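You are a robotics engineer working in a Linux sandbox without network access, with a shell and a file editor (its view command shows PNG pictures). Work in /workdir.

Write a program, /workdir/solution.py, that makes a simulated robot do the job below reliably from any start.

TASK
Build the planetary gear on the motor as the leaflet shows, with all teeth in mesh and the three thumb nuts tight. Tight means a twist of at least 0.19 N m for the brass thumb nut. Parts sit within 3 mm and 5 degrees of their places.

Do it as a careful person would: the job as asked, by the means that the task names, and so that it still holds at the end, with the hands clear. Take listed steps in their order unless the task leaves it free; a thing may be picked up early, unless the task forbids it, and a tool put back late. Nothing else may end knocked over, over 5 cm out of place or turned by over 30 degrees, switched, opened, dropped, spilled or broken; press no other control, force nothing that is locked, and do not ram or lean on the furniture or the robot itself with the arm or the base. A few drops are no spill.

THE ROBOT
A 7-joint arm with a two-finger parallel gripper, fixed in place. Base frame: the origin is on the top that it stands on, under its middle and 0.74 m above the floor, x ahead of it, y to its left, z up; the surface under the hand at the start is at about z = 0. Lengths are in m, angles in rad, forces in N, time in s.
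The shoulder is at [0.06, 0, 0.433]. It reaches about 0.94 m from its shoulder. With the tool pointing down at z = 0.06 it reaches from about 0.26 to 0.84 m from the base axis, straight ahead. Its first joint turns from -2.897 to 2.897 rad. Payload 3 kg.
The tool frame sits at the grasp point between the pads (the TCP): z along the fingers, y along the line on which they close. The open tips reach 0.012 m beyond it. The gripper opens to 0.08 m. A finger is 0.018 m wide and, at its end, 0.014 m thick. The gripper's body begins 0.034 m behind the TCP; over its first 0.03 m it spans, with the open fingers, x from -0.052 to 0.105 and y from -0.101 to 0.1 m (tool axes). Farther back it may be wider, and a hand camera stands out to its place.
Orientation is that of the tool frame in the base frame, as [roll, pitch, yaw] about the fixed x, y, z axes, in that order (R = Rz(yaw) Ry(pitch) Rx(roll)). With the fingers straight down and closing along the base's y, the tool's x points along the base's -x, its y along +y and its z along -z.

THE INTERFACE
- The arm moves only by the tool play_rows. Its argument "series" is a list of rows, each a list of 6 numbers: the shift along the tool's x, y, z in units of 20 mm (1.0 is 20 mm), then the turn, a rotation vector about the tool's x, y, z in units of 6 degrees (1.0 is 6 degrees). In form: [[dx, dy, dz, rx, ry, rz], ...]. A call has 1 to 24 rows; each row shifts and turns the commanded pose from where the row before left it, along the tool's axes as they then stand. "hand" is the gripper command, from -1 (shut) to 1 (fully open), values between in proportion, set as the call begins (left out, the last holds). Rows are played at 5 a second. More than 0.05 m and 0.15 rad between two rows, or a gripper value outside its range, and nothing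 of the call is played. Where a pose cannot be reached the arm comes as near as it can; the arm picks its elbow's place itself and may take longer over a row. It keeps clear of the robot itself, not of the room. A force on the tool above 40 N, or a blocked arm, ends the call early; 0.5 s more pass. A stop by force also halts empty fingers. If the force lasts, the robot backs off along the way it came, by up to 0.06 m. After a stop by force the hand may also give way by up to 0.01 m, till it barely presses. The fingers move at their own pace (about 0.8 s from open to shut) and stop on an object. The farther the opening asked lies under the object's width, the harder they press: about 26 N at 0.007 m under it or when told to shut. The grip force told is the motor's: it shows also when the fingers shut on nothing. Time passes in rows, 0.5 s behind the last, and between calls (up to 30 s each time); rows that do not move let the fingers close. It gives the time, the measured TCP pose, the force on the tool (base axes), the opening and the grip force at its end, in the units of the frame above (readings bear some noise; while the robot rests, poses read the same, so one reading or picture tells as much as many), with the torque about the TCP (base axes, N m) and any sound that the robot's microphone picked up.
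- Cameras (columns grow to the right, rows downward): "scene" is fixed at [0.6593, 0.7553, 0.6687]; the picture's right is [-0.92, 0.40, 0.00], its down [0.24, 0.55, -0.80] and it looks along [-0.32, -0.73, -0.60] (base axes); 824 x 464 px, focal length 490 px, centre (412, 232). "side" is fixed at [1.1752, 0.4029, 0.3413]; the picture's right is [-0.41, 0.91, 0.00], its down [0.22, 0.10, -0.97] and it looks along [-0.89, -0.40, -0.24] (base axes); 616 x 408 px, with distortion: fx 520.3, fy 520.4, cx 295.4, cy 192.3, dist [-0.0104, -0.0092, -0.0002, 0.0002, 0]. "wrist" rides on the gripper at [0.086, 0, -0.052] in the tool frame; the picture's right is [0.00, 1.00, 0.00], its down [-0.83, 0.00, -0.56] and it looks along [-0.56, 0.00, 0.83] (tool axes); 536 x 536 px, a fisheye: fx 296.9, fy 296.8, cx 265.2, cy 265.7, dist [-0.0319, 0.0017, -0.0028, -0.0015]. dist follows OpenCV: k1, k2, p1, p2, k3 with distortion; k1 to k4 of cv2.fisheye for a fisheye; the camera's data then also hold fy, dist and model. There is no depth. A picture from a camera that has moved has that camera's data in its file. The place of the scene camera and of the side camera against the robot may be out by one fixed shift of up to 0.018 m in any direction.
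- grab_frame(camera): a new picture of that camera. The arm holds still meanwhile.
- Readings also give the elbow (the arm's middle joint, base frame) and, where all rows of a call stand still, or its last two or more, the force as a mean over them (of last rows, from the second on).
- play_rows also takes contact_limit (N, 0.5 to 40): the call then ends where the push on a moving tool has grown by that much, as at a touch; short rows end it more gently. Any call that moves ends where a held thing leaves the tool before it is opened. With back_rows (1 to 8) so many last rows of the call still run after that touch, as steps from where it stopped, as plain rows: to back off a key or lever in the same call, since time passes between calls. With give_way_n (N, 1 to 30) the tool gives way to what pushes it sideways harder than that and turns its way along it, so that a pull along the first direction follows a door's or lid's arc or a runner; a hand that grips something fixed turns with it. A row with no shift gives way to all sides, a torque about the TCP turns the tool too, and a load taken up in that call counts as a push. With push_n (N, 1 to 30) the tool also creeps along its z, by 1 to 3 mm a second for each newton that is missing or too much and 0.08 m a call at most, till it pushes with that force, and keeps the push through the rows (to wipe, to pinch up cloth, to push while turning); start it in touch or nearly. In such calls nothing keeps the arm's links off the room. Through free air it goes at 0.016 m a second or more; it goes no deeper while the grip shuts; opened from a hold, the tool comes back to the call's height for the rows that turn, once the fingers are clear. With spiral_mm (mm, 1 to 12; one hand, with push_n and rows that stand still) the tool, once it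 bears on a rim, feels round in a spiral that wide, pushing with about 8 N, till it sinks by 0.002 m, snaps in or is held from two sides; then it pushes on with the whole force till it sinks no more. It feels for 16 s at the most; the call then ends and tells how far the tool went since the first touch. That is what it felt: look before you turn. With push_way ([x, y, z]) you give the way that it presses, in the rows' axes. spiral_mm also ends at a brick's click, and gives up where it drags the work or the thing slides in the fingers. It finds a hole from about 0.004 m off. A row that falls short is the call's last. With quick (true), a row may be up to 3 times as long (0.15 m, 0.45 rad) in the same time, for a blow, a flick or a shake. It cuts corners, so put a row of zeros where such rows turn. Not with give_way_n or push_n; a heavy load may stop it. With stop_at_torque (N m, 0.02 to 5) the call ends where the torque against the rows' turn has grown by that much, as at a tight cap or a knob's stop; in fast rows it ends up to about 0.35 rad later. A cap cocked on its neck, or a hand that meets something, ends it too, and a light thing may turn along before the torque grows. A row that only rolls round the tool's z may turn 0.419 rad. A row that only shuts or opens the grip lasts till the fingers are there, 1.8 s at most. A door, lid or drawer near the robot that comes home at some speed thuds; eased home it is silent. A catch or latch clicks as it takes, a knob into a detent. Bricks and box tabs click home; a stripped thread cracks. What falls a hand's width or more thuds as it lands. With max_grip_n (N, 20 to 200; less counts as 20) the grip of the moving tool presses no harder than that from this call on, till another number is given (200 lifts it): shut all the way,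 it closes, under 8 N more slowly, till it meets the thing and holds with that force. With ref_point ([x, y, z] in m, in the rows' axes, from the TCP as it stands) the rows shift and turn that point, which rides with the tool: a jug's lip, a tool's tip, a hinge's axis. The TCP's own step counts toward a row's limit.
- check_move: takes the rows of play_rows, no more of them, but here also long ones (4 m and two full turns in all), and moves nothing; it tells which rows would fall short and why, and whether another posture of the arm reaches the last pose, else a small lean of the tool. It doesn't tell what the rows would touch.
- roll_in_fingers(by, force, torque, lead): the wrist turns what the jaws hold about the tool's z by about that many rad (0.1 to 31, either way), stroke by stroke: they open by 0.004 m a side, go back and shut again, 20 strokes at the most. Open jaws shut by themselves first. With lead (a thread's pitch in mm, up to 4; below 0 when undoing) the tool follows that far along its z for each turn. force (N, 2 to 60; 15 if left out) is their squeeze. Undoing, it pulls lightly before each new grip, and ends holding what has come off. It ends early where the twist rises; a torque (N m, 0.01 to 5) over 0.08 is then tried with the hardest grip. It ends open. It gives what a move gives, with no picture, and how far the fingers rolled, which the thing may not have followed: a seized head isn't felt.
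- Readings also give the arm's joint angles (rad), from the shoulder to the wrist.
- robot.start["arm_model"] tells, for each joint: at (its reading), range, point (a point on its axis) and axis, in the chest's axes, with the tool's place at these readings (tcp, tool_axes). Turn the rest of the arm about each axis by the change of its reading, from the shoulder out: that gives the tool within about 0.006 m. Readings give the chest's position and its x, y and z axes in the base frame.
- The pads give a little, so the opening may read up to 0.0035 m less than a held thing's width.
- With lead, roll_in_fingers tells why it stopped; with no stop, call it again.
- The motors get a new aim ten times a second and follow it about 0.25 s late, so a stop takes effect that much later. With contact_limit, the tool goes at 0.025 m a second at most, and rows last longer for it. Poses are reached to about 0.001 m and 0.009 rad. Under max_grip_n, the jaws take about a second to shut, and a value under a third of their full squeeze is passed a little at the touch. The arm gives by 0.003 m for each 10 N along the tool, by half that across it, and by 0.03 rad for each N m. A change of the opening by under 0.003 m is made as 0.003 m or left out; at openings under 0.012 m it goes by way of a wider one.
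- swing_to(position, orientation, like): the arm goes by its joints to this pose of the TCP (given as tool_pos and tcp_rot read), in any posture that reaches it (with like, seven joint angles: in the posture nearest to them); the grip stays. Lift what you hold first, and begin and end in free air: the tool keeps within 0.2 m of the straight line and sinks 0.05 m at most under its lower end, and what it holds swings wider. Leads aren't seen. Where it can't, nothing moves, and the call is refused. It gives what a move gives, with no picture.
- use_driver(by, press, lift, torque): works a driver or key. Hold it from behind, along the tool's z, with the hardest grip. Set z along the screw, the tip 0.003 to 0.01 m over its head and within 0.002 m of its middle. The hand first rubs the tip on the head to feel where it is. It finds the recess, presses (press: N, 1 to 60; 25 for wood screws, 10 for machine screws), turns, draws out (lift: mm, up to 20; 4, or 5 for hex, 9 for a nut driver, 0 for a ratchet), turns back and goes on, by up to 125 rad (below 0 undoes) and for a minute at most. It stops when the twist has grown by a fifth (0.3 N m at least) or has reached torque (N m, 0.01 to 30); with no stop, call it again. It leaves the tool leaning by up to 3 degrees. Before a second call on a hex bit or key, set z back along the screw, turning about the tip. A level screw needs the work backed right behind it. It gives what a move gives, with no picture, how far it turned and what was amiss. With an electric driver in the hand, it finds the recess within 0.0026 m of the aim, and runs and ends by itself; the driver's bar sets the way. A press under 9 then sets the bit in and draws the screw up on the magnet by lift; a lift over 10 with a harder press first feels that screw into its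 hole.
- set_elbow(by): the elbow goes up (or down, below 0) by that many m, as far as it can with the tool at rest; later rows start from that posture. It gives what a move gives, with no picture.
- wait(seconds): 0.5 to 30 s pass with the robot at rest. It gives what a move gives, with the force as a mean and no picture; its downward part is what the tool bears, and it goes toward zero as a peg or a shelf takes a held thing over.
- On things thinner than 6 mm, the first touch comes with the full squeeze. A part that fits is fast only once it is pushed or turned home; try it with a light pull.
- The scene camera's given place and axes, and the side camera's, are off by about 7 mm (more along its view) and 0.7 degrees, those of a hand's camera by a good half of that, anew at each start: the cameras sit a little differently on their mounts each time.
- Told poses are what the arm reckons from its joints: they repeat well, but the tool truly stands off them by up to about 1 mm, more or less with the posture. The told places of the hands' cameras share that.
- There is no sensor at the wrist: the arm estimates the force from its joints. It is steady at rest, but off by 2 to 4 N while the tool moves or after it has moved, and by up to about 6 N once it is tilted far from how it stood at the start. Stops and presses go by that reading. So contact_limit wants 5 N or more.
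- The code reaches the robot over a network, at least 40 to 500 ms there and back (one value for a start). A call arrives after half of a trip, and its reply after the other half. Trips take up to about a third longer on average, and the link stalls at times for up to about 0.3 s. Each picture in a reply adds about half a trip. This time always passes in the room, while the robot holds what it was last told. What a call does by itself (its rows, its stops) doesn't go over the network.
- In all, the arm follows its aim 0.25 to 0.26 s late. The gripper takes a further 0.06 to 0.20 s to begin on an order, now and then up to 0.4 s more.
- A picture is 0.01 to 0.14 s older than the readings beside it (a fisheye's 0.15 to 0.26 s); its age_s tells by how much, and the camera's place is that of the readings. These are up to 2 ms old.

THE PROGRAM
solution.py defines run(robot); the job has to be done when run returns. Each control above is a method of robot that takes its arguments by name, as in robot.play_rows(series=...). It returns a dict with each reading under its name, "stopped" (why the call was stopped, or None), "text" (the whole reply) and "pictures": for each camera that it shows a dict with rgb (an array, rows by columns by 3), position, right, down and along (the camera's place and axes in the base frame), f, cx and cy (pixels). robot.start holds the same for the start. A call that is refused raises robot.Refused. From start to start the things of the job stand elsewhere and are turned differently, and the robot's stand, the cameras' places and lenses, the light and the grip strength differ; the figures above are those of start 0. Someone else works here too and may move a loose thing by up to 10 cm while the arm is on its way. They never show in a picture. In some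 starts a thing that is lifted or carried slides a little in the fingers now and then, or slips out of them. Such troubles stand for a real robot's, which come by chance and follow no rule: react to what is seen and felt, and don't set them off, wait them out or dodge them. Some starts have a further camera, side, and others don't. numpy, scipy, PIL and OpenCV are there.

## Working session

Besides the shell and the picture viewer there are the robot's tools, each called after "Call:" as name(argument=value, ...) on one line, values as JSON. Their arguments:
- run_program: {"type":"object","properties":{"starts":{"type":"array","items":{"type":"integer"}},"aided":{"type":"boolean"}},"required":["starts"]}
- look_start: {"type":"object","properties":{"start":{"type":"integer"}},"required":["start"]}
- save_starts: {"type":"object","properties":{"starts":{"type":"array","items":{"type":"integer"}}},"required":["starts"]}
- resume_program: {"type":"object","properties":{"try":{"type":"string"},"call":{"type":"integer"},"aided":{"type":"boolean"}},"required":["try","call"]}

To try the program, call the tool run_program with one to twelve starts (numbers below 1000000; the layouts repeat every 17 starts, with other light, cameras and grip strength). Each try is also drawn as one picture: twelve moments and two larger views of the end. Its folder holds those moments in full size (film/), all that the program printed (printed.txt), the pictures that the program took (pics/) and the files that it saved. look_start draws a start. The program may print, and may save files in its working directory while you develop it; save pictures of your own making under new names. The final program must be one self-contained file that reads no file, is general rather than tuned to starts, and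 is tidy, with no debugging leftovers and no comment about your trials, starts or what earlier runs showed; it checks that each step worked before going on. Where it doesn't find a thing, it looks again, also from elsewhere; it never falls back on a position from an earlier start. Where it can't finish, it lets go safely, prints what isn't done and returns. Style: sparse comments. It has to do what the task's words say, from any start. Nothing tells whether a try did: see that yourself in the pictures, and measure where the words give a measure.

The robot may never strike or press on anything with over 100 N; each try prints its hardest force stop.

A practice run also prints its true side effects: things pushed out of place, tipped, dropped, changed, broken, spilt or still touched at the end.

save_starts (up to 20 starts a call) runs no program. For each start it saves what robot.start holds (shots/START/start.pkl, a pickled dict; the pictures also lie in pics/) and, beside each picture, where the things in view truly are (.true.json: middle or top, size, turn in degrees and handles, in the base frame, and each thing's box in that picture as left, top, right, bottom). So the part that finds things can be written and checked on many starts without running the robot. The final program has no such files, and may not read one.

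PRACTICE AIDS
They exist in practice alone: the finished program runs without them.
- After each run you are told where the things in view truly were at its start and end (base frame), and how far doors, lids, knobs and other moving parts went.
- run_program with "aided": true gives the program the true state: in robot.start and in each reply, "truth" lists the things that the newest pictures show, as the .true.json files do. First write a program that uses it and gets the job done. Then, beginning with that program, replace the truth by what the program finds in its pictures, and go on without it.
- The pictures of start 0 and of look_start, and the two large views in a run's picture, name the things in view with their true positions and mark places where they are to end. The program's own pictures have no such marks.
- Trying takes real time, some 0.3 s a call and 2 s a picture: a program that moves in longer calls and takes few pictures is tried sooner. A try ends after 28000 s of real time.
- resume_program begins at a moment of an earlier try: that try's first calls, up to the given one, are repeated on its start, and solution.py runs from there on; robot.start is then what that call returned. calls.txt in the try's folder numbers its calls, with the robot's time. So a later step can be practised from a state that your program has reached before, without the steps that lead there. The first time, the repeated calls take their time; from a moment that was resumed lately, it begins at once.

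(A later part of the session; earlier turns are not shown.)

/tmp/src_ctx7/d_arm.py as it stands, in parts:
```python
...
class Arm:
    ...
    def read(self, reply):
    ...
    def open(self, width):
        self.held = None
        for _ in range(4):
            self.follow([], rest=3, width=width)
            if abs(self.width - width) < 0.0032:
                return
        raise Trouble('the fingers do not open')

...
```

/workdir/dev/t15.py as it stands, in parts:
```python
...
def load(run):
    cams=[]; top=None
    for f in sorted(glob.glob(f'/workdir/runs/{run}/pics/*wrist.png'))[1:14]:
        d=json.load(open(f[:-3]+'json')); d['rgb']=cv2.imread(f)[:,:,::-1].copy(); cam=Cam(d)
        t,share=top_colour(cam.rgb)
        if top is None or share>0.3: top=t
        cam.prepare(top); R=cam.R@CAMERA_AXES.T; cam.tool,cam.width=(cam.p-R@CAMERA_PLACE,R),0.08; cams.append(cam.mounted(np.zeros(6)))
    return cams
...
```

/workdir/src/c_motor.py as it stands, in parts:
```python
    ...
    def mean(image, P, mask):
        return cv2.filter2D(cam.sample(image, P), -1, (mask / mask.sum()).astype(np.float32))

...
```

```bash
cd /workdir; cat src/i_job.py
```

```text
SEAT = dict(bush=DECK, sun=DECK, planet=DECK, ring=DECK, retainer=DECK + 0.019, nut=DECK + 0.029)
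ENTRY = dict(bush=PIN_TOP, sun=0.0885, planet=0.091, ring=0.090, retainer=PIN_TOP, nut=PIN_TOP)
TWISTS = dict(sun=[4, -4, 8, -8], planet=[2, -2, 4, -4, 7, -7, 10, -10], ring=[0.6, -0.6, 1.2, -1.2, 2, -2, 3, -3],
              retainer=[0.7, -0.7, 1.5, -1.5])
ABOVE = 0.124
PITCH = 0.001
TIGHT = 0.19


class Hands(Bench):
    """Takes parts from the top and sets them down."""

    def choose_grip(self, part, fits):
        """The best grip that is clear on the top; fits tells whether a grip can also set the part in its place."""
        plan, width = self.plan, GRIP_WIDTH[part.kind]
        ways = sorted(itertools.product(LEANS, plan.twists(part.p)), key=lambda way: (abs(way[1]), abs(way[0])))
        for part.slack, (lean, twist) in itertools.product(SLACKS, ways):
            options = []
            for grip in grips(part.kind, lean):
                final = grip.final and fits(grip)
                for yaw in like_yaws(part.kind, part.yaw):
                    pose = grip.pose(part.p, yaw)
                    gap, side = plan.room_for(pose, width + PLAY, skip=part), heading(pose[1][:, 0])
                    key = lean, twist, round(side / 0.6)
                    if gap >= 0 and key not in part.failed:
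                        cost = 0.05 * abs(wrap(side - heading(self.arm.R[:, 0]))) - 30 * min(gap, 0.015) - final
                        options.append((cost, key, final, grip, yaw, pose))
            for _, key, final, grip, yaw, pose in sorted(options, key=lambda option: option[0]):
                q = plan.reach(pose, width + PLAY, twist=twist, skip=part)
                if q is not None and plan.way_up(pose, q, HOVER[0], width, grip.load(), skip=part):
                    part.failed.add(key)
                    dbg('grip', key, final, part.slack, q)
                    return grip, yaw, q, final
        part.failed.clear()
        return None

    def take(self, part, grip, yaw, q):
        """Grips a part and lifts it a little. Returns whether it is in the fingers."""
        arm, kind, width = self.arm, part.kind, GRIP_WIDTH[part.kind]
        arm.open(width + PLAY)
        way = self.plan.way_up(grip.pose(part.p, yaw), q, HOVER[0], width + PLAY, skip=part)[0]
        if not self.travel(way[1], q, part):
            return False
        x, share = locate(kind, arm.look(), part.p, HEIGHT[kind], 0.004)
        dbg('before', x, share)
        if share < 0.35:
            return False
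        yaw += wrap(x[3] - yaw, PERIOD[kind]) * (kind not in ROUND)
        p, R = grip.pose(x, yaw)
        if not arm.follow([(way[1][0] + p - way[0][0], R), (p, R)], step=0.004, contact_limit=8):
            self.close_on(kind, np.r_[x[:3], yaw, 0, 0], p)
        if arm.held:
            self.room.parts.remove(part)
        arm.go(way[1][0], step=0.01)
        return bool(arm.held)

    def close_on(self, kind, x, p):
        """Shuts the fingers on a part at x and notes how it sits in them, or opens again."""
        arm = self.arm
        arm.shut()
        cam = arm.look()
        x[:2] += arm.R[:2, 1] * ((arm.p - p) @ arm.R[:, 1])
        x, share = fit_part(kind, [cam], x, reaches=(4, 2.5, 1.5))
        dbg('gripped', x, share, arm.width)
        if abs(arm.width - GRIP_WIDTH[kind] + 0.001) < 0.0025 and share > 0.3:
            arm.held = Held(kind, x, cam.tool, arm.width)
        else:
            arm.open(GRIP_WIDTH[kind] + PLAY)

    def check_hold(self):
        """Measures anew how the part sits in the fingers. Returns whether it is still held well."""
        arm, held = self.arm, self.arm.held
        cam = arm.look()
        x0 = held.pose(cam.tool)
        x, share = fit_part(held.kind, [cam], x0)
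        if share < 0.6 or flat(x - x0) > 0.0005:
            slides = np.outer(np.arange(-0.004, 0.0091, 0.0005), [0, 0, -1, 0, 0, 0])
            start = max(x0 + slides, key=lambda x: agreement(held.kind, cam, x))
            x, share = fit_part(held.kind, [cam], start, shift=0.0002, rise=0.002, tilt=0.01, reaches=(4, 2.5, 1.5))
        dbg('in hand', (x - x0) * 1000, share)
        if share < 0.45:
            return False
        arm.held = Held(held.kind, x, cam.tool, held.width)
        return arm.held.p[2] < TIP - 0.003 and flat(x[4:]) < 0.08

    def free_places(self, kind):
        """Bare spots of the top with room all round them, the best first."""
        room = self.room
        P = plane(self.centre, 0.0, 0.4, 0.02)
        green = np.max([in_sight(cam, P) * cam.sample(greenness(cv2.blur(cam.img, (3, 3))), P) for cam in self.overviews], 0)
        bare = cv2.blur(green.astype(np.float32), (9, 9)) > 0.9
        free = np.min([room.motor_gap(P) - 0.06, room.leaflet_gap(P) - 0.1, room.stand_gap(P) - 0.1,
                       0.14 - abs(flat(P - self.arm.chain.shoulder) - 0.45)]
                      + [flat(P - s.p) - RADIUS[s.kind] - 0.02 for s in room.parts], 0) - RADIUS[kind]
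        cost = 0.04 * flat(P - self.centre) + 0.08 * flat(P - self.arm.p) - np.minimum(free, 0.04) + ~bare
        places = []
        for p in P.reshape(-1, 3)[np.argsort(cost.ravel())[:150]]:
            if all(flat(p - other) > 0.035 for other in places):
                places.append(p)
        return places

    def releases(self, suits):
        """Free places for the held part, each with a tool pose that sets it there."""
        arm, held = self.arm, self.arm.held
        for p in self.free_places(held.kind):
            across = wrap(heading(p - arm.chain.shoulder) + TAU / 4 - heading(arm.aim[1][:, 1]), np.pi)
            for yaw in held.pose(arm.aim)[3] + across + np.radians([0, 180, 45, -45, 135, -135, 90, -90]):
                low, R = held.tool(p, 0.0, yaw)
                if self.plan.reach((low, R), arm.width + PLAY, held.load) is not None and (not suits or suits(p, R)):
                    yield p, low, R

    def set_down(self, suits=None):
        """Sets the held part down where it can be taken again; suits tells the better places and tool axes."""
        arm, kind = self.arm, self.arm.held.kind
        for p, low, R in itertools.chain(self.releases(suits), self.releases(None)):
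            if self.travel((low + 0.03 * UP, R)):
                if not arm.go(low + 0.01 * UP, step=0.005, rest=0, contact_limit=8):
                    arm.go(low - 0.001 * UP, step=0.001, contact_limit=6)
                arm.open(arm.width + PLAY)
                arm.go(low + 0.03 * UP, step=0.01)
                self.room.parts.append(Part(kind, p))
                return
        raise Trouble(f'there is no free place for the {kind}')

    def can_tip(self, kind, p, top):
        """Whether a part at p whose top faces this way stands on end, or could be tipped up even if it rolls a little."""
        return abs(top[2]) > 0.7 or all(
            any(self.plan.reach(pose, width + PLAY + 0.01) is not None
                for pose, _, width in tipping_grips(Part(kind, p, heading(top) + a, LYING))) for a in (-0.2, 0.2))

    def tip_up(self, part):
        """Gives a fallen part a quarter turn towards upright, or brings it to where there is room for that."""
        arm, plan, kind = self.arm, self.plan, part.kind
        options = [*tipping_grips(part), *moving_grips(part)]
        for part.slack, twist, ((p, R), end, width) in itertools.product(SLACKS, plan.twists(part.p), options):
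            key = twist, end, round(heading(R[:, 0]) / 0.6)
            q = None if key in part.failed else plan.reach((p, R), width + PLAY, twist=twist, skip=part)
            if q is not None:
                break
        else:
            part.failed.clear()
            self.make_room(part)
            return
        part.failed.add(key)
        dbg('tip', kind, round(np.arcsin(R[2, 0]), 2) + 0, end + 0.0, twist, int(width != GRIP_WIDTH[kind]), part.slack, part.p, part.tilt, part.yaw)
        arm.open(width + PLAY)
        way = plan.way_up((p, R), q, HOVER[0], width + PLAY, skip=part)[0]
        if not self.travel(way[1], q, part):
            return
        A = turn(part.tilt * unit(part.yaw + TAU / 4))
        if not arm.follow(way[:1], step=0.004, contact_limit=8):
            arm.shut()
            if abs(arm.width - width + 0.001) < 0.003:
                body, B = drum(kind) @ A.T, down(0) @ turn([0, end, 0])
                body += at(part.p, -body[:, 2].min())
                z = max(lowest(end) + 0.0005, -((body - p) @ R @ B[2]).min())
                arm.held = Held(kind, np.r_[0, 0, HEIGHT[kind], 0, 0, 0], (z * UP - 0.006 * at(B[:, 2], 0), B), arm.width)
                self.room.parts.remove(part)
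            else:
                arm.open(width + PLAY)
        arm.go(way[1][0], step=0.01)
        if arm.held:
            self.set_down(lambda place, axes: self.can_tip(kind, place, axes @ R.T @ A[:, 2]))

    def shift(self, part, away):
        """Carries a part off from a place. Returns whether it did."""
        choice = part in self.room.parts and self.inspect(part) and not part.tilt and self.choose_grip(part, lambda grip: False)
        dbg('shift', part.kind, part.p[:2], bool(choice))
        if not (choice and self.take(part, *choice[:3])):
            return False
        self.set_down(lambda place, axes: flat(place - away) > 0.15)
        return True

    def make_room(self, part):
        """Moves a neighbour away from a part that cannot be gripped."""
        near = [s for s in self.room.parts if s is not part and part_gap(s, part.p) < 0.06]
        any(self.shift(s, part.p) for s in sorted(near, key=lambda s: part_gap(s, part.p)))

    def hiding_places(self):
        """Places all round the motor, and then those of the other parts, each moved away first."""
        for r, a in itertools.product((0.2, 0.4), np.arange(6) * TAU / 6):
            p = self.centre + r * unit(a + 2.6 * r)
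            if self.room.leaflet_gap(p) > 0.02 and 0.2 < flat(p) < 0.9:
                yield p
        for part in sorted(self.room.parts, key=lambda s: flat(s.p - self.missed)):
            self.shift(part, part.p)
            yield part.p

    def search(self, kind):
        """The loose part of a kind that has been tried least; if there is none to hope for, the top is searched."""
        places = self.hiding_places()
        while True:
            parts = [s for s in self.room.parts if s.kind == kind or kind == 'nut' and s.kind in SMALL]
            part = min(parts, key=lambda s: (s.tries + 2 * (s.kind != kind), flat(s.p - self.centre)), default=None)
            p = None if part and part.tries != 4 else next(places, None)
            if p is None:
                break
            self.lost = kind
            self.look_round(p)
        if part is None:
            raise Trouble(f'no {kind} is to be found')
        part.kind = kind
        return part

    def fetch(self, kind, fits):
        """Takes a part of this kind with a grip that fits its place on the motor."""
        for _ in range(16):
            part = self.search(kind)
            if not self.inspect(part):
                self.missed = part.p
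                self.look_round(part.p)
                for s in self.room.parts:
                    s.tries += part.tries * (flat(s.p - part.p) < 0.018)
            elif part.tilt:
                self.lost = kind
                self.tip_up(part)
            else:
                choice = self.choose_grip(part, fits)
                if not choice:
                    self.make_room(part)
                elif self.take(part, *choice[:3]):
                    if choice[3]:
                        return
                    self.set_down()
        raise Trouble(f'no {kind} can be taken')


class Job(Hands):
    """Mounts the parts on the motor."""

    def __init__(self, robot):
        super().__init__(robot)
        self.phase, self.tight = dict(sun=[], planet=[]), False

    def place(self, kind, n):
        """Where the n-th part of a kind belongs, and the turns that it may have there."""
        pin = self.pins[n]
        p = self.centre + PIN_CIRCLE * unit(pin) * (COUNT[kind] == 3)
        if kind == 'sun':
            return p, [pin]
        if kind == 'planet':
            return p, pin - TAU / 24 - self.phase['sun'][-1] + np.array([np.pi, 0])
        if kind == 'ring':
            return p, self.pins + TAU / 6 + heading(unit(12 * np.array(self.phase['planet'])).sum(0)) / 36
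        if kind == 'nut':
            return p, [heading(p - self.arm.chain.shoulder) + TAU * 5 / 8]
        return p, self.pins if kind == 'retainer' else [pin + np.pi, pin]

    def way_in(self, held, p, yaws):
        """The turn for which the hand is clear of the leaflet and within reach over the place, or None."""
        options = []
        for yaw in yaws:
            q = self.plan.reach(held.tool(p, ABOVE, yaw), GRIP_WIDTH[held.kind], held.load)
            if q is not None:
                options.append((abs(q[4]) + 0.1 * len(options), yaw))
        return min(options)[1] if options else None

    def bring(self, p, yaw):
        """Carries the held part over its place; it is turned and checked beside the motor. Returns whether it is there."""
        arm, plan = self.arm, self.plan
        hand, over = (arm.width, arm.held.load), arm.held.tool(p, ABOVE, yaw)
        for side in heading(arm.p - self.centre) + np.radians([0, 30, -30, 60, -60, 90, -90, 135, -135, 180]):
            beside = arm.held.tool(self.centre + (0.1 + RADIUS[arm.held.kind]) * unit(side), ABOVE, yaw)
            q = plan.reach(beside, *hand)
            if plan.joints_along([beside, over], q) is not None and plan.clear(beside, over, *hand):
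                break
        else:
            beside = over
        if not (self.travel(beside) and self.check_hold()):
            return False
        return not arm.follow([arm.held.tool(p, ABOVE, yaw)], step=0.02) and self.arrived()

    def height(self):
        """The height of the held part's underside."""
        return self.arm.held.pose((self.arm.p, self.arm.R))[2] - HEIGHT[self.arm.held.kind]

    def line_up(self, p, z, yaw):
        """Lowers the held part to z in free air, steering out the arm's slack."""
        arm, trim = self.arm, np.zeros(6)
        for level in np.r_[z + 0.007, z + 0.004, z + 0.002, z + 0.001, z]:
            goal = arm.held.tool(p, level, yaw)
            if arm.go(goal[0] + trim[:3], turn(trim[3:]) @ goal[1], step=0.003, rest=0, contact_limit=8):
                return
            trim += 0.6 * np.r_[at(goal[0] - arm.p, 0), rotvec(goal[1] @ arm.R.T)]
        dbg('lined up', (goal[0] - arm.p) * 1000, rotvec(goal[1] @ arm.R.T))

    def sink(self, z):
        """Lowers the held part to z, or until it is held up. Returns whether it got there."""
        arm = self.arm
        for _ in range(8):
            before = self.height()
            goal = max(z, before - 0.013)
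            step = 0.0006 if before > ENTRY[arm.held.kind] - 0.002 else 0.001
            held_up = arm.go(arm.aim[0] - (before - goal) * UP, step=step, rest=0, contact_limit=8) or arm.force[2] > 7
            dbg('sink', round(self.height() * 1000, 1), bool(held_up))
            if arm.force[2] > 7:
                arm.go(at(arm.aim[0], arm.p[2]), rest=0)
            if self.height() < z + 0.0008:
                return True
            if held_up and self.height() > before - 0.0003:
                return False
        return False

    def insert(self, p, yaw):
        """Works the held part down to its seat. Returns whether it got there."""
        arm, kind = self.arm, self.arm.held.kind
        low = SEAT[kind] + 0.0008
        self.line_up(p, ENTRY[kind] + 0.002, yaw)
        for twist in [0, None] + TWISTS.get(kind, []) + [None]:
            dbg('twist', twist)
            if twist is None:
                arm.feel(push_n=8, spiral_mm=1.5)
            elif twist:
                arm.follow([(arm.aim[0] + 0.0012 * UP, arm.aim[1]),
                            arm.held.tool(p, self.height() + 0.0012, yaw + np.radians(twist))], angle=0.05, rest=0)
            there = self.sink(low)
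            if there and kind in SMALL:
                return True
            # A part may have slid in the fingers, and a wide one may have tilted in them.
            held, level = arm.held, self.check_hold()
            if level and self.height() < low + 0.0012:
                return True
            if not level:
                arm.held = held
            if there and not level:
                arm.go(held.tool(p, ENTRY[kind] + 0.012, yaw)[0], step=0.004)
                if not self.check_hold():
                    return False
                self.line_up(p, ENTRY[kind] + 0.002, yaw)
        return False

    def measure(self, kind, p):
        """The pose of a level part at its place, at whatever height it rests; None if there is none."""
        ahead = heading(p - self.arm.chain.shoulder)
        cams = [self.view((at(p, 0.155), down(ahead + a))) for a in np.radians([105, 225, 345])]
        cams = list(filter(None, cams))
        found = [locate(kind, cam, p, z, 0.003)[0] for cam in cams[:2]
                 for z in np.arange(SEAT[kind], PIN_TOP + 0.001, 0.0015) + HEIGHT[kind]]
        x = max(found, key=lambda x: sum(agreement(kind, cam, x) for cam in cams), default=None)
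        if x is None:
            return None
        x, share = fit_part(kind, cams, x, rise=0.002)
        dbg('measured', kind, (x[:3] - at(p, SEAT[kind] + HEIGHT[kind])) * 1000, share)
        return x if share > 0.45 and flat(x[:3] - p) < 0.005 else None

    def judge(self, kind, p):
        """The pose of the part that the fingers have left at this place, or None."""
        arm = self.arm
        arm.go(at(arm.aim[0], max(arm.aim[0][2], 0.145)), step=0.015)
        x, share = locate(kind, arm.look(), p, SEAT[kind] + HEIGHT[kind], 0.002)
        dbg('placed', kind, (x[:2] - p[:2]) * 1000, share)
        return x if share > 0.55 and flat(x[:3] - p) < 0.0011 else self.measure(kind, p)

    def regrip(self, kind, x, yaws):
        """Takes up a part that rests above its seat. Returns whether it is in the fingers."""
        arm = self.arm
        arm.open(GRIP_WIDTH[kind] + 0.008)
        for yaw, grip in itertools.product(yaws, grips(kind, 0)):
            yaw += wrap(x[3] - yaw, PERIOD[kind]) * (kind not in ROUND)
            p, R = grip.pose(x, yaw)
            p[2] += x[2] - HEIGHT[kind]
            if grip.final and self.travel((at(p, 0.155), R)):
                if not arm.go(p, step=0.004, contact_limit=8):
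                    self.close_on(kind, np.r_[x[:3], yaw, 0, 0], p)
                arm.go(p + (ABOVE + HEIGHT[kind] - x[2]) * UP, step=0.004)
                return bool(arm.held)
        return False

    def roll(self, p, yaw, **options):
        """Turns the nut in the fingers and leaves the hand over it. Returns whether the twist rose as asked."""
        arm = self.arm
        rose = arm.roll(**options)
        arm.open(GRIP_WIDTH['nut'] + PLAY)
        arm.go(at(arm.aim[0], 0.14), step=0.01)
        if not self.travel((at(p, 0.14), down(yaw))):
            raise Trouble('the hand does not get back over the nut')
        return rose

    def screw(self, p, yaw):
        """Runs the held nut down its pin. Returns whether it has come near its seat."""
        arm = self.arm
        self.line_up(p, PIN_TOP + 0.002, yaw)
        self.sink(PIN_TOP - 0.002)
        left = PIN_TOP - SEAT['nut']
        for force in (20,) + (GRIP_FORCE,) * 5:
            self.roll(p, yaw, by=min(left / PITCH * TAU + 1, 17), force=force, torque=0.3, lead=PITCH * 1000)
            cam, top = arm.look(), SEAT['nut'] + HEIGHT['nut']
            x = max((np.r_[at(p, top + z), 0, 0, 0] for z in np.arange(0, 0.008, 0.0005)), key=lambda x: agreement('nut', cam, x))
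            x, share = fit_part('nut', [cam], x, shift=0.0003, rise=0.002)
            dbg('nut', x[:3] * 1000, share)
            left = max(x[2] - top, 0.0)
            if share < 0.45 or arm.go(at(p, SEAT['nut'] + GRIP_HEIGHT['nut'] + left), step=0.005, contact_limit=8):
                return False
            if left < 0.0007:
                return True
        return False

    def tighten(self, p, yaw):
        """Turns the nut on with the hardest grip. Returns whether it holds the twist that makes it tight."""
        arm, p, stalls = self.arm, at(p, SEAT['nut'] + GRIP_HEIGHT['nut']), 0
        for _ in range(30):
            arm.go(p, down(yaw + 0.8), step=0.01)
            arm.shut()
            widths, strokes = [], np.interp(arm.grip, (21, 32), (11, 4))
            for a in (0.4, 0.0, -0.4, -0.8):
                arm.go(p, down(yaw + a), angle=0.41 if stalls % 3 == 2 else 0.07, rest=0)
                widths.append(arm.width)
            # Once the nut stands, the pads ride over its corners.
            stalls = stalls + 1 if np.ptp(widths) > 0.00015 else max(stalls - 1, 0)
            dbg('stroke', np.array(widths) * 1000, stalls)
            arm.open(GRIP_WIDTH['nut'] + PLAY)
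            if stalls >= strokes:
                arm.go(p, down(yaw))
                if self.roll(p, yaw, by=2.0, force=GRIP_FORCE, torque=TIGHT + 0.01):
                    return True
        return False

    def read_phases(self):
        """Notes how the teeth of the mounted gears stand."""
        cam = self.view((at(self.centre, 0.15), down(heading(self.centre - self.arm.chain.shoulder) + TAU * 5 / 8)))
        for kind, phases in self.phase.items():
            for n in range(len(phases) if cam else 0):
                x, share = locate(kind, cam, self.place(kind, n)[0], DECK + HEIGHT[kind], 0.002)
                if share > 0.5:
                    phases[n] = wrap(x[3] - self.pins[n] - (kind == 'planet') * TAU / 24, TAU / 12)
        dbg('phases', self.phase)

    def fit_in(self, kind, p, yaws):
        """Brings the held part to its seat and lets go, or sets it down again. Returns whether it is on the motor."""
        arm = self.arm
        yaw = self.way_in(arm.held, p, yaws)
        if yaw is not None and self.bring(p, yaw):
            if kind == 'nut':
                self.tight = self.screw(p, yaw) and self.tighten(p, yaw)
                return True
            if self.insert(p, yaw):
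                arm.open(arm.width + 0.008)
                return True
            arm.go(at(arm.aim[0], arm.held.tool(p, ABOVE, yaw)[0][2]), step=0.005)
        self.set_down()
        return False

    def mount(self, kind, n):
        """Mounts the n-th part of a kind."""
        arm, x = self.arm, None

        def fits(grip):
            return self.way_in(Held(kind, np.r_[0, 0, HEIGHT[kind], 0, 0, 0], grip.pose((0, 0), 0)), p, yaws) is not None

        self.tight, self.lost = False, self.lost if self.lost == kind else None
        for _ in range(8):
            if kind in ('planet', 'ring') and x is None:
                self.read_phases()
            p, yaws = self.place(kind, n)
            try:
                if x is None:
                    self.fetch(kind, fits)
                elif not self.regrip(kind, x, yaws):
                    x = self.measure(kind, p)
                    continue
                x = self.judge(kind, p) if self.fit_in(kind, p, yaws) else None
            except Slipped as slip:
                dbg('slipped', slip.args[0])
                self.lost, self.missed = kind, at(slip.args[0], 0.0)
                arm.go(at(arm.p, max(arm.p[2] + 0.03, 0.145 * (flat(arm.p - self.centre) < 0.1))), step=0.01)
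                self.look_round(self.missed)
                x = self.measure(kind, p) if flat(self.missed - p) < 0.02 else None
            if x is not None and x[2] < SEAT[kind] + HEIGHT[kind] + 0.0018:
                if kind in self.phase:
                    self.phase[kind].append(0.0)
                if kind == 'nut' and not self.tight:
                    raise Trouble('the nut does not get tight')
                return
        raise Trouble(f'the {kind} does not go on')

    def leave(self):
        """Sets down what the fingers hold and takes the hand clear."""
        arm = self.arm
        if self.plan is None:
            return
        with contextlib.suppress(Trouble, Slipped):
            if arm.held:
                self.set_down()
        with contextlib.suppress(Trouble, Slipped):
            if arm.held:
                arm.go(at(arm.aim[0], 0.0), step=0.004, contact_limit=6)
                arm.open(arm.width + PLAY)
        if not self.rise(HOVER[1], arm.width):
            arm.go(arm.aim[0] + 0.05 * UP, step=0.01)


def run(robot):
    job = Job(robot)
    to_do = [(kind, n) for kind in COUNT for n in range(COUNT[kind])]
    for step in [None] + to_do:
        try:
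            dbg('=====', *(step or ()))
            job.mount(*step) if step else job.survey()
            to_do = [other for other in to_do if other != step]
        except (Trouble, robot.Refused) as trouble:
            print(f'Trouble: {trouble}.')
            if not step or step[0] != 'nut' or job.arm.held:
                break
    job.leave()
    if to_do:
        print('Not done:', ', '.join(f'{kind} {n + 1}' for kind, n in to_do))
```

```bash
cd /workdir; python3 - <<'E'
import cv2, numpy as np, json, glob
d='runs/041_start2009/pics/'
fs=sorted(glob.glob(d+'*_wrist.png'))
print(json.load(open(fs[5].replace('.png','.json'))).keys())
# index by grab order
calls=[l.split() for l in open('runs/041_start2009/calls.txt')]
g=[c for c in calls if c[3]=='grab_frame']
print(len(g), len(fs))
sel=[(c,f) for c,f in zip(g,fs[1:]) if 555<float(c[1])<700]
ims=[]
for c,f in sel[:12]:
    im=cv2.imread(f); cv2.putText(im,c[0]+' '+c[1],(10,30),0,0.9,(0,255,255),2); ims.append(cv2.resize(im,(400,400)))
while len(ims)%4: ims.append(ims[0]*0)
cv2.imwrite('/tmp/m.png',np.vstack([np.hstack(ims[i:i+4]) for i in range(0,len(ims),4)]))
E
```

```text
dict_keys(['position', 'right', 'down', 'along', 'f', 'cx', 'cy', 'fy', 'dist', 'model', 'age_s'])
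119 120
```

View /tmp/m.png

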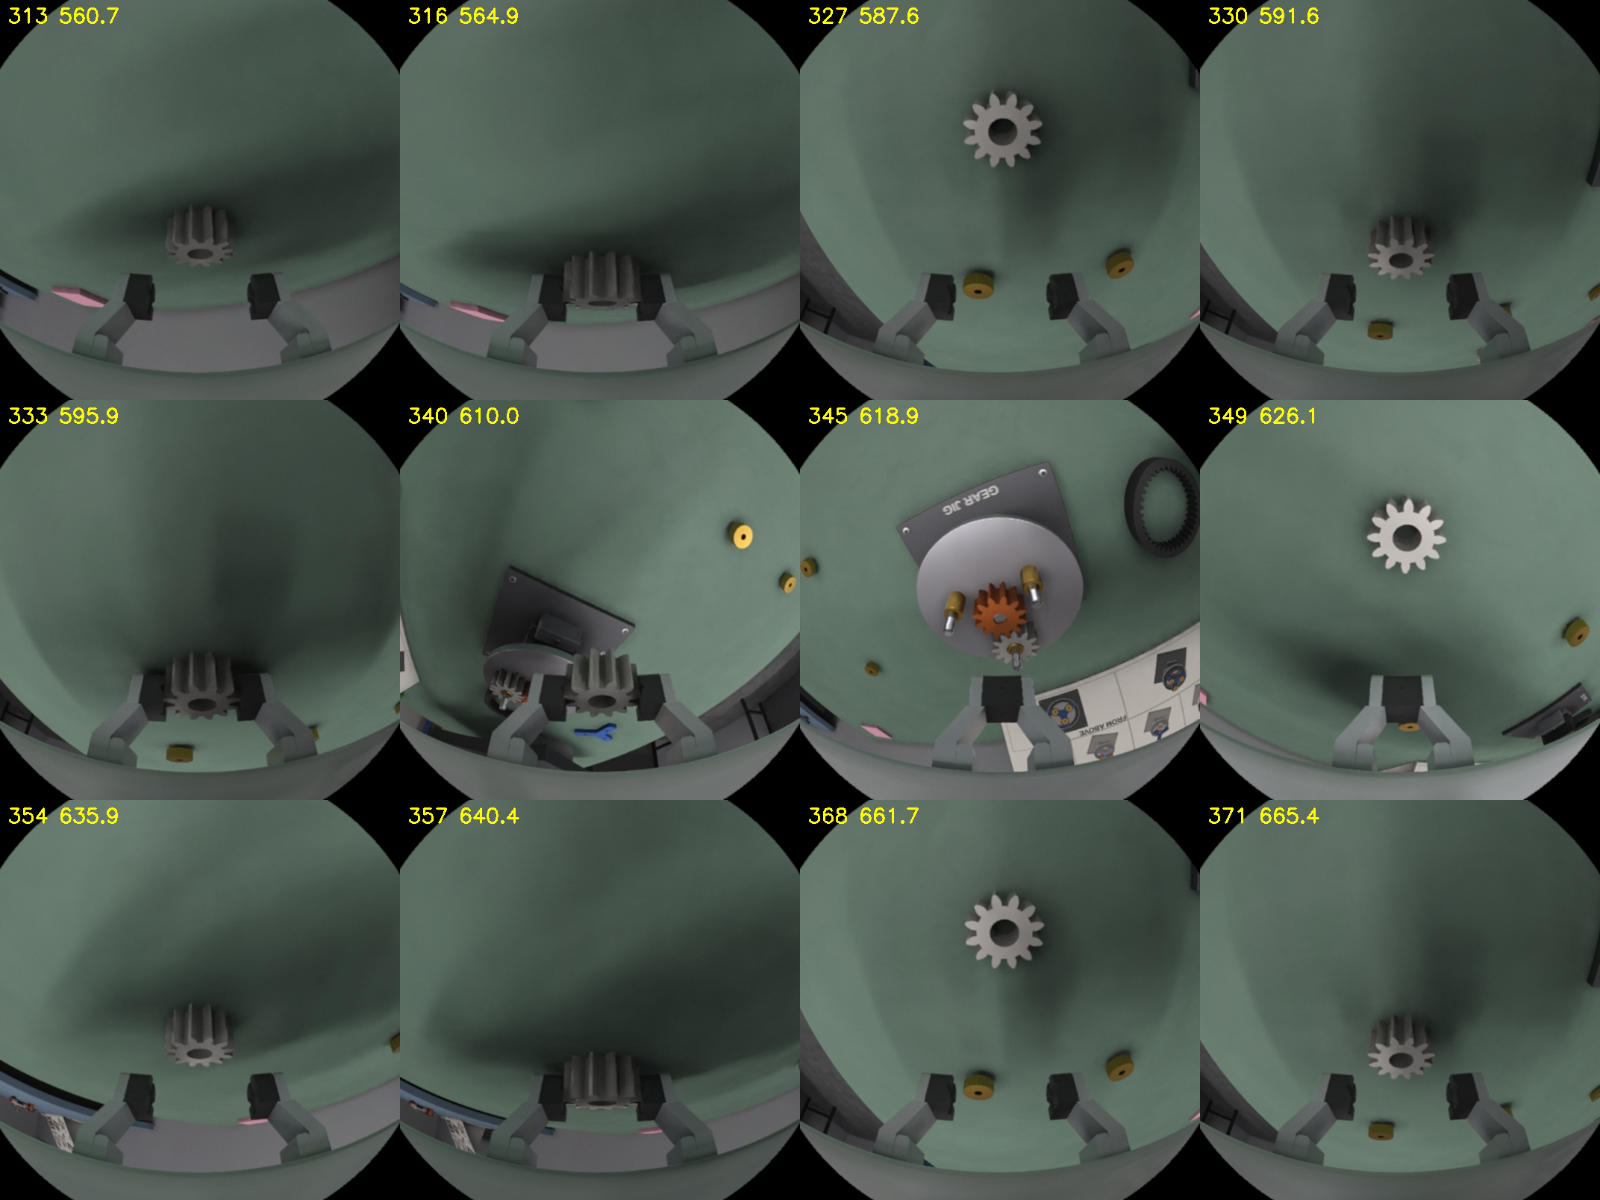

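View /workdir/runs/041_start2011/film.png

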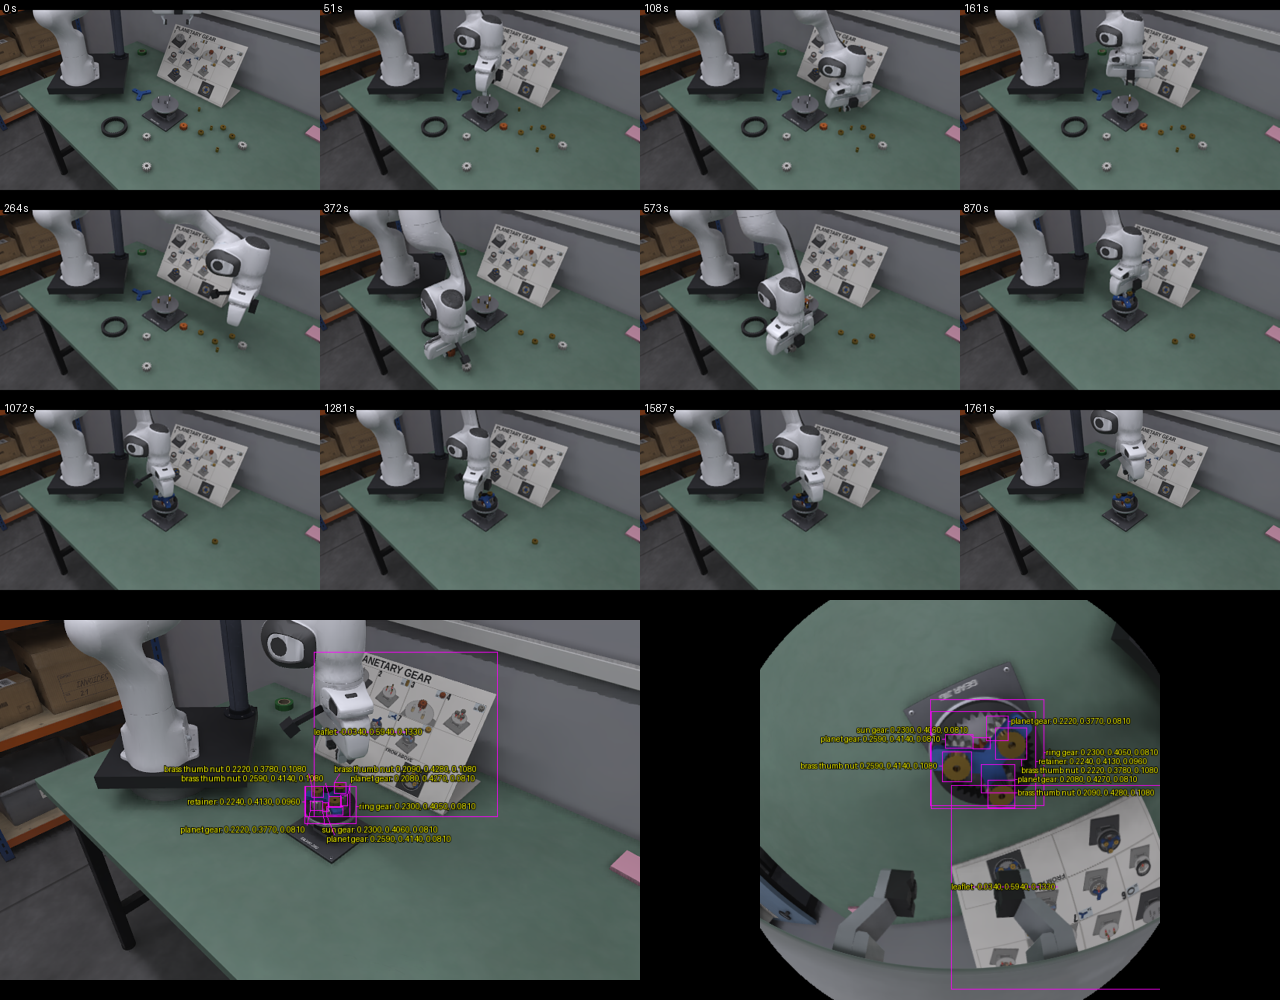

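```bash
cd /workdir; python3 - <<'E'
import cv2, numpy as np, glob
hits=[]
for s in range(2001,2013):
    d=f'runs/041_start{s}/'
    fs=sorted(glob.glob(d+'pics/*_wrist.png'), key=lambda f:int(f.split('/')[-1].split('_')[0]))
    calls=[l.split() for l in open(d+'calls.txt')]
    g=[c for c in calls if c[3]=='grab_frame']
    out=[];prev=False
    for c,f in zip(g,fs[1:]):
        im=cv2.imread(f).astype(float)
        pad=im[385:415,250:285].reshape(-1,3)
        l=im[440:460,222:236].reshape(-1,3)
        shut=pad.mean()<60 and pad.std(0).max()<9 and np.ptp(pad.mean(0))<12
        if shut and not prev: out.append(c[1]); hits.append((s,c[1],f))
        prev=shut
    print(s,len(calls),len(g),len(fs),out, repr(open(d+'printed.txt').read()))
ims=[]
for s,t,f in hits[:24]:
    im=cv2.imread(f); cv2.putText(im,f'{s} {t}',(10,40),0,1.2,(0,255,255),3); ims.append(cv2.resize(im,(260,260)))
while len(ims)%6: ims.append(ims[0]*0)
cv2.imwrite('/tmp/m.png',np.vstack([np.hstack(ims[i:i+6]) for i in range(0,len(ims),6)]))
ims=[]
for s in range(2001,2013):
    fs=sorted(glob.glob(f'runs/041_start{s}/pics/*_wrist.png'), key=lambda f:int(f.split('/')[-1].split('_')[0]))
    im=cv2.imread(fs[-1])[150:470,108:428].copy(); cv2.putText(im,f'{s}',(5,25),0,0.8,(0,255,255),2); ims.append(cv2.resize(im,(380,380)))
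cv2.imwrite('/tmp/e.png',np.vstack([np.hstack(ims[i:i+4]) for i in range(0,12,4)]))
E
```

```text
2001 638 98 99 ['219.1', '346.1', '488.8'] ''
2002 675 115 116 ['278.1', '331.7', '432.0', '550.7', '915.8'] ''
2003 647 98 99 ['87.5', '176.8'] ''
2004 764 94 95 ['436.4'] ''
2005 614 95 96 ['513.5', '552.6'] ''
2006 667 100 101 ['97.7', '151.1', '207.5', '259.0', '350.1', '411.6', '996.4', '1032.8', '1324.2'] ''
2007 640 100 101 ['505.6', '587.4'] ''
2008 770 109 110 [] ''
2009 582 119 120 ['142.6', '210.8', '319.1', '366.8', '468.2', '550.3', '618.9', '891.0', '1017.1'] 'Trouble: no planet is to be found.\nNot done: planet 3, ring 1, retainer 1, nut 1, nut 2, nut 3\n'
2010 774 97 98 ['87.5', '292.2'] ''
2011 815 116 117 ['41.4', '93.0', '203.9', '272.8', '353.3', '529.7', '613.2', '1052.0'] ''
2012 751 117 118 ['437.3', '458.0'] ''
```

View /tmp/m.png

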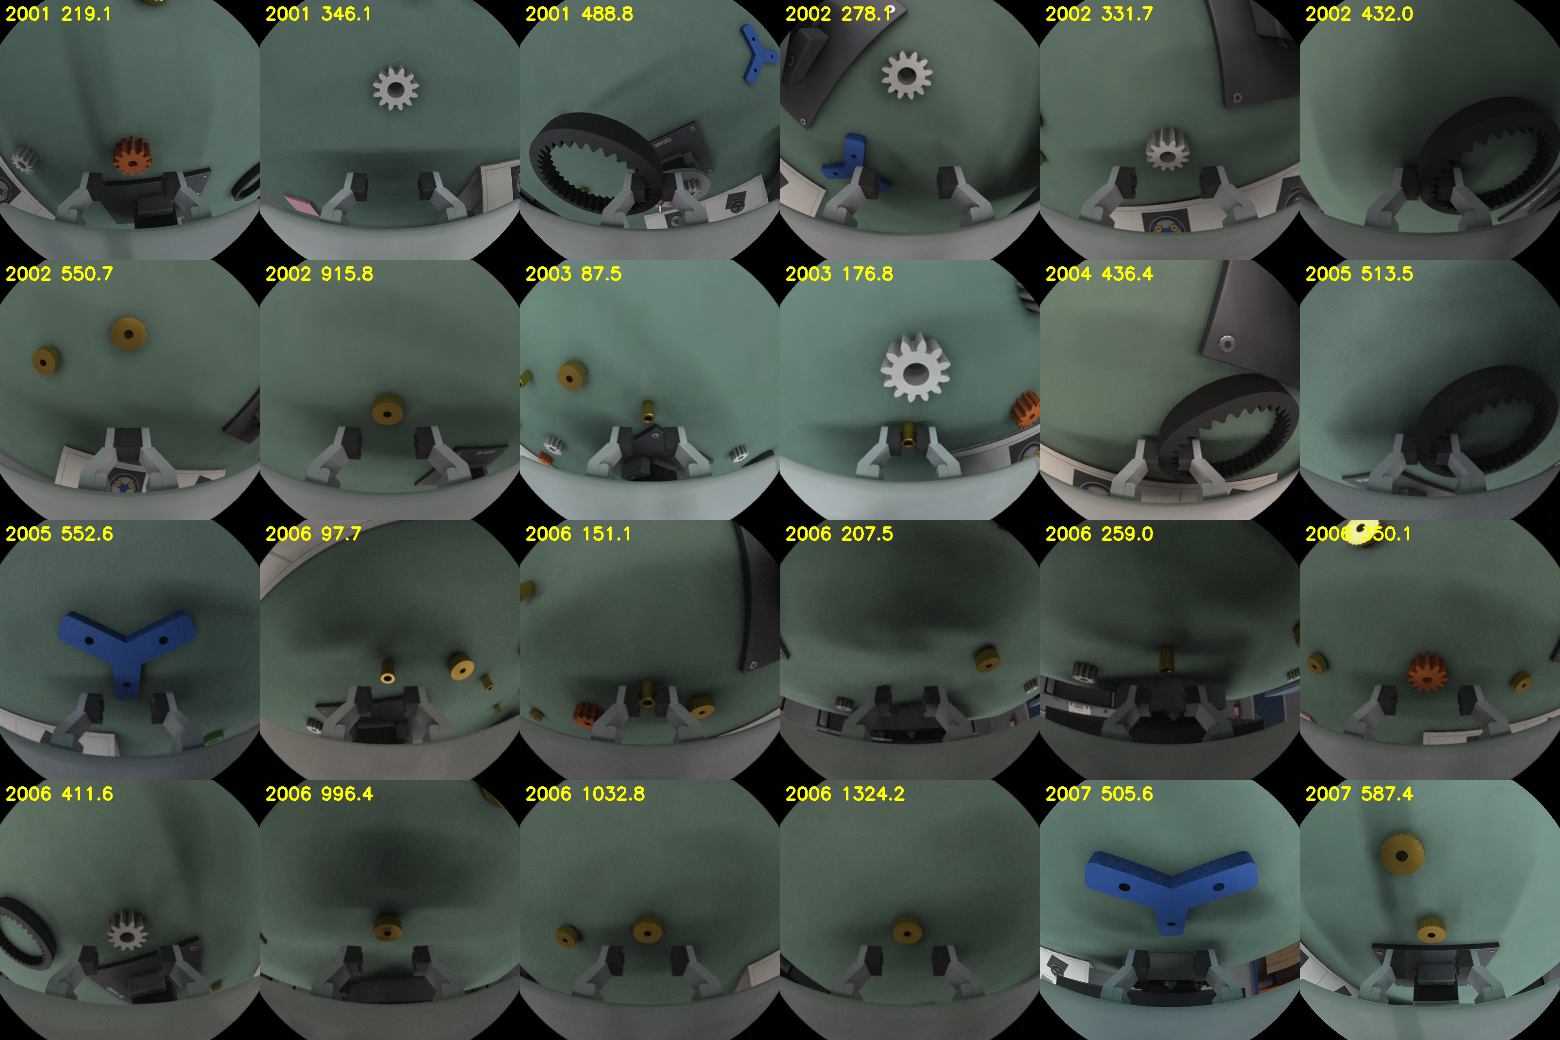

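View /tmp/e.png

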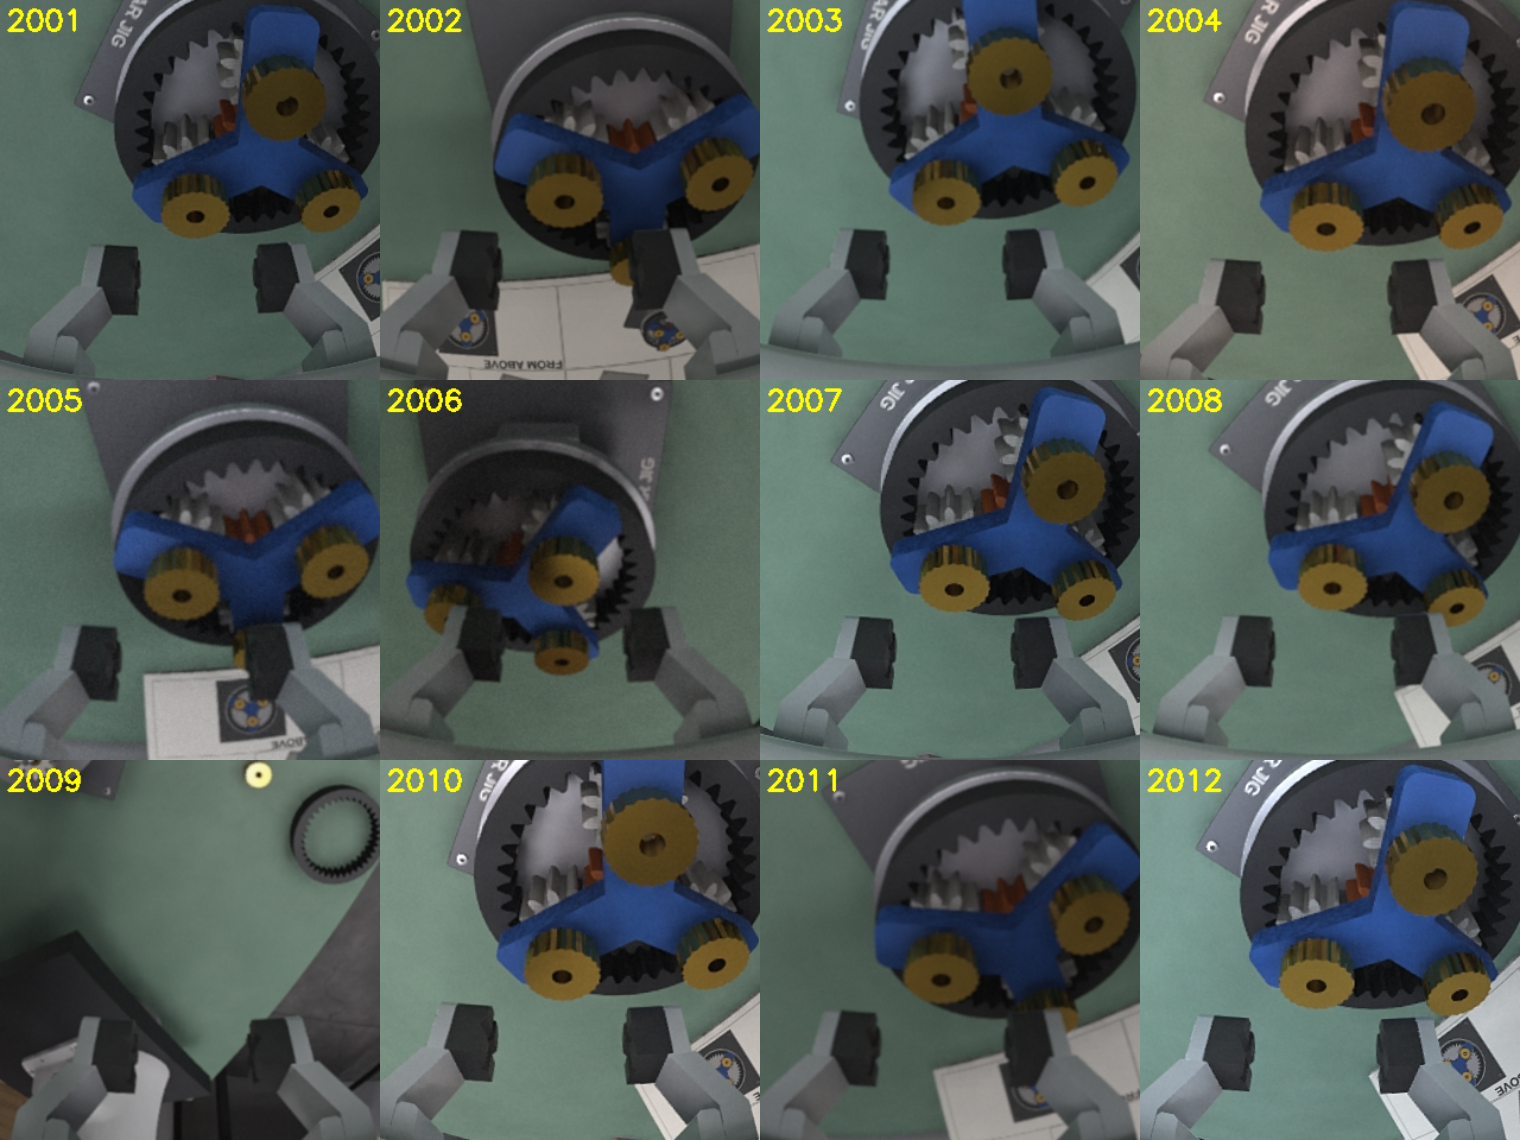

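```bash
cd /workdir; python3 - <<'E'
import cv2, numpy as np, glob
def frames(s):
    d=f'runs/041_start{s}/'
    fs=sorted(glob.glob(d+'pics/*_wrist.png'), key=lambda f:int(f.split('/')[-1].split('_')[0]))
    g=[c for c in (l.split() for l in open(d+'calls.txt')) if c[3]=='grab_frame']
    return [(c[1],f) for c,f in zip(g,fs[1:])]
T=cv2.imread(dict(frames(2009))['626.1'],0)[368:440,222:316]
hits=[]
for s in range(2001,2013):
    out=[];prev=False;sc=[]
    for t,f in frames(s):
        im=cv2.imread(f,0)[340:470,195:345]
        v=cv2.matchTemplate(im,T,cv2.TM_CCOEFF_NORMED).max(); sc.append(v)
        shut=v>0.66
        if shut and not prev: out.append((t,round(float(v),2))); hits.append((s,t,f))
        prev=shut
    print(s,out, round(float(max([x for x in sc if x<=0.66])),2))
ims=[]
for s,t,f in hits[:36]:
    im=cv2.imread(f); cv2.putText(im,f'{s} {t}',(10,40),0,1.2,(0,255,255),3); ims.append(cv2.resize(im,(260,260)))
while len(ims)%6: ims.append(ims[0]*0)
cv2.imwrite('/tmp/m.png',np.vstack([np.hstack(ims[i:i+6]) for i in range(0,len(ims),6)]))
E
cmp solution.py runs/041_start2001/solution.py && echo same
```

```text
2001 [('45.8', 0.66)] 0.62
2002 [('135.1', 0.67), ('432.0', 0.67), ('528.2', 0.66), ('569.1', 0.82), ('912.1', 0.73), ('929.4', 0.81)] 0.65
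2003 [('47.1', 0.7), ('814.0', 0.7)] 0.66
2004 [('120.0', 0.67)] 0.66
2005 [('178.3', 0.7), ('585.6', 0.66), ('979.3', 0.68)] 0.65
2006 [('146.3', 0.69), ('191.2', 0.71), ('212.3', 0.67), ('432.4', 0.7)] 0.64
2007 [('45.7', 0.67), ('214.4', 0.69)] 0.64
2008 [('397.8', 0.8), ('599.5', 0.71)] 0.66
2009 [('142.6', 0.78), ('618.9', 0.85)] 0.63
2010 [('121.3', 0.72), ('171.2', 0.68), ('544.5', 0.68)] 0.66
2011 [('81.2', 0.7), ('93.0', 0.85), ('185.2', 0.68), ('203.9', 0.86), ('272.8', 0.67), ('297.8', 0.67)] 0.66
2012 [('1291.6', 0.87), ('1445.7', 0.69)] 0.65
same
```

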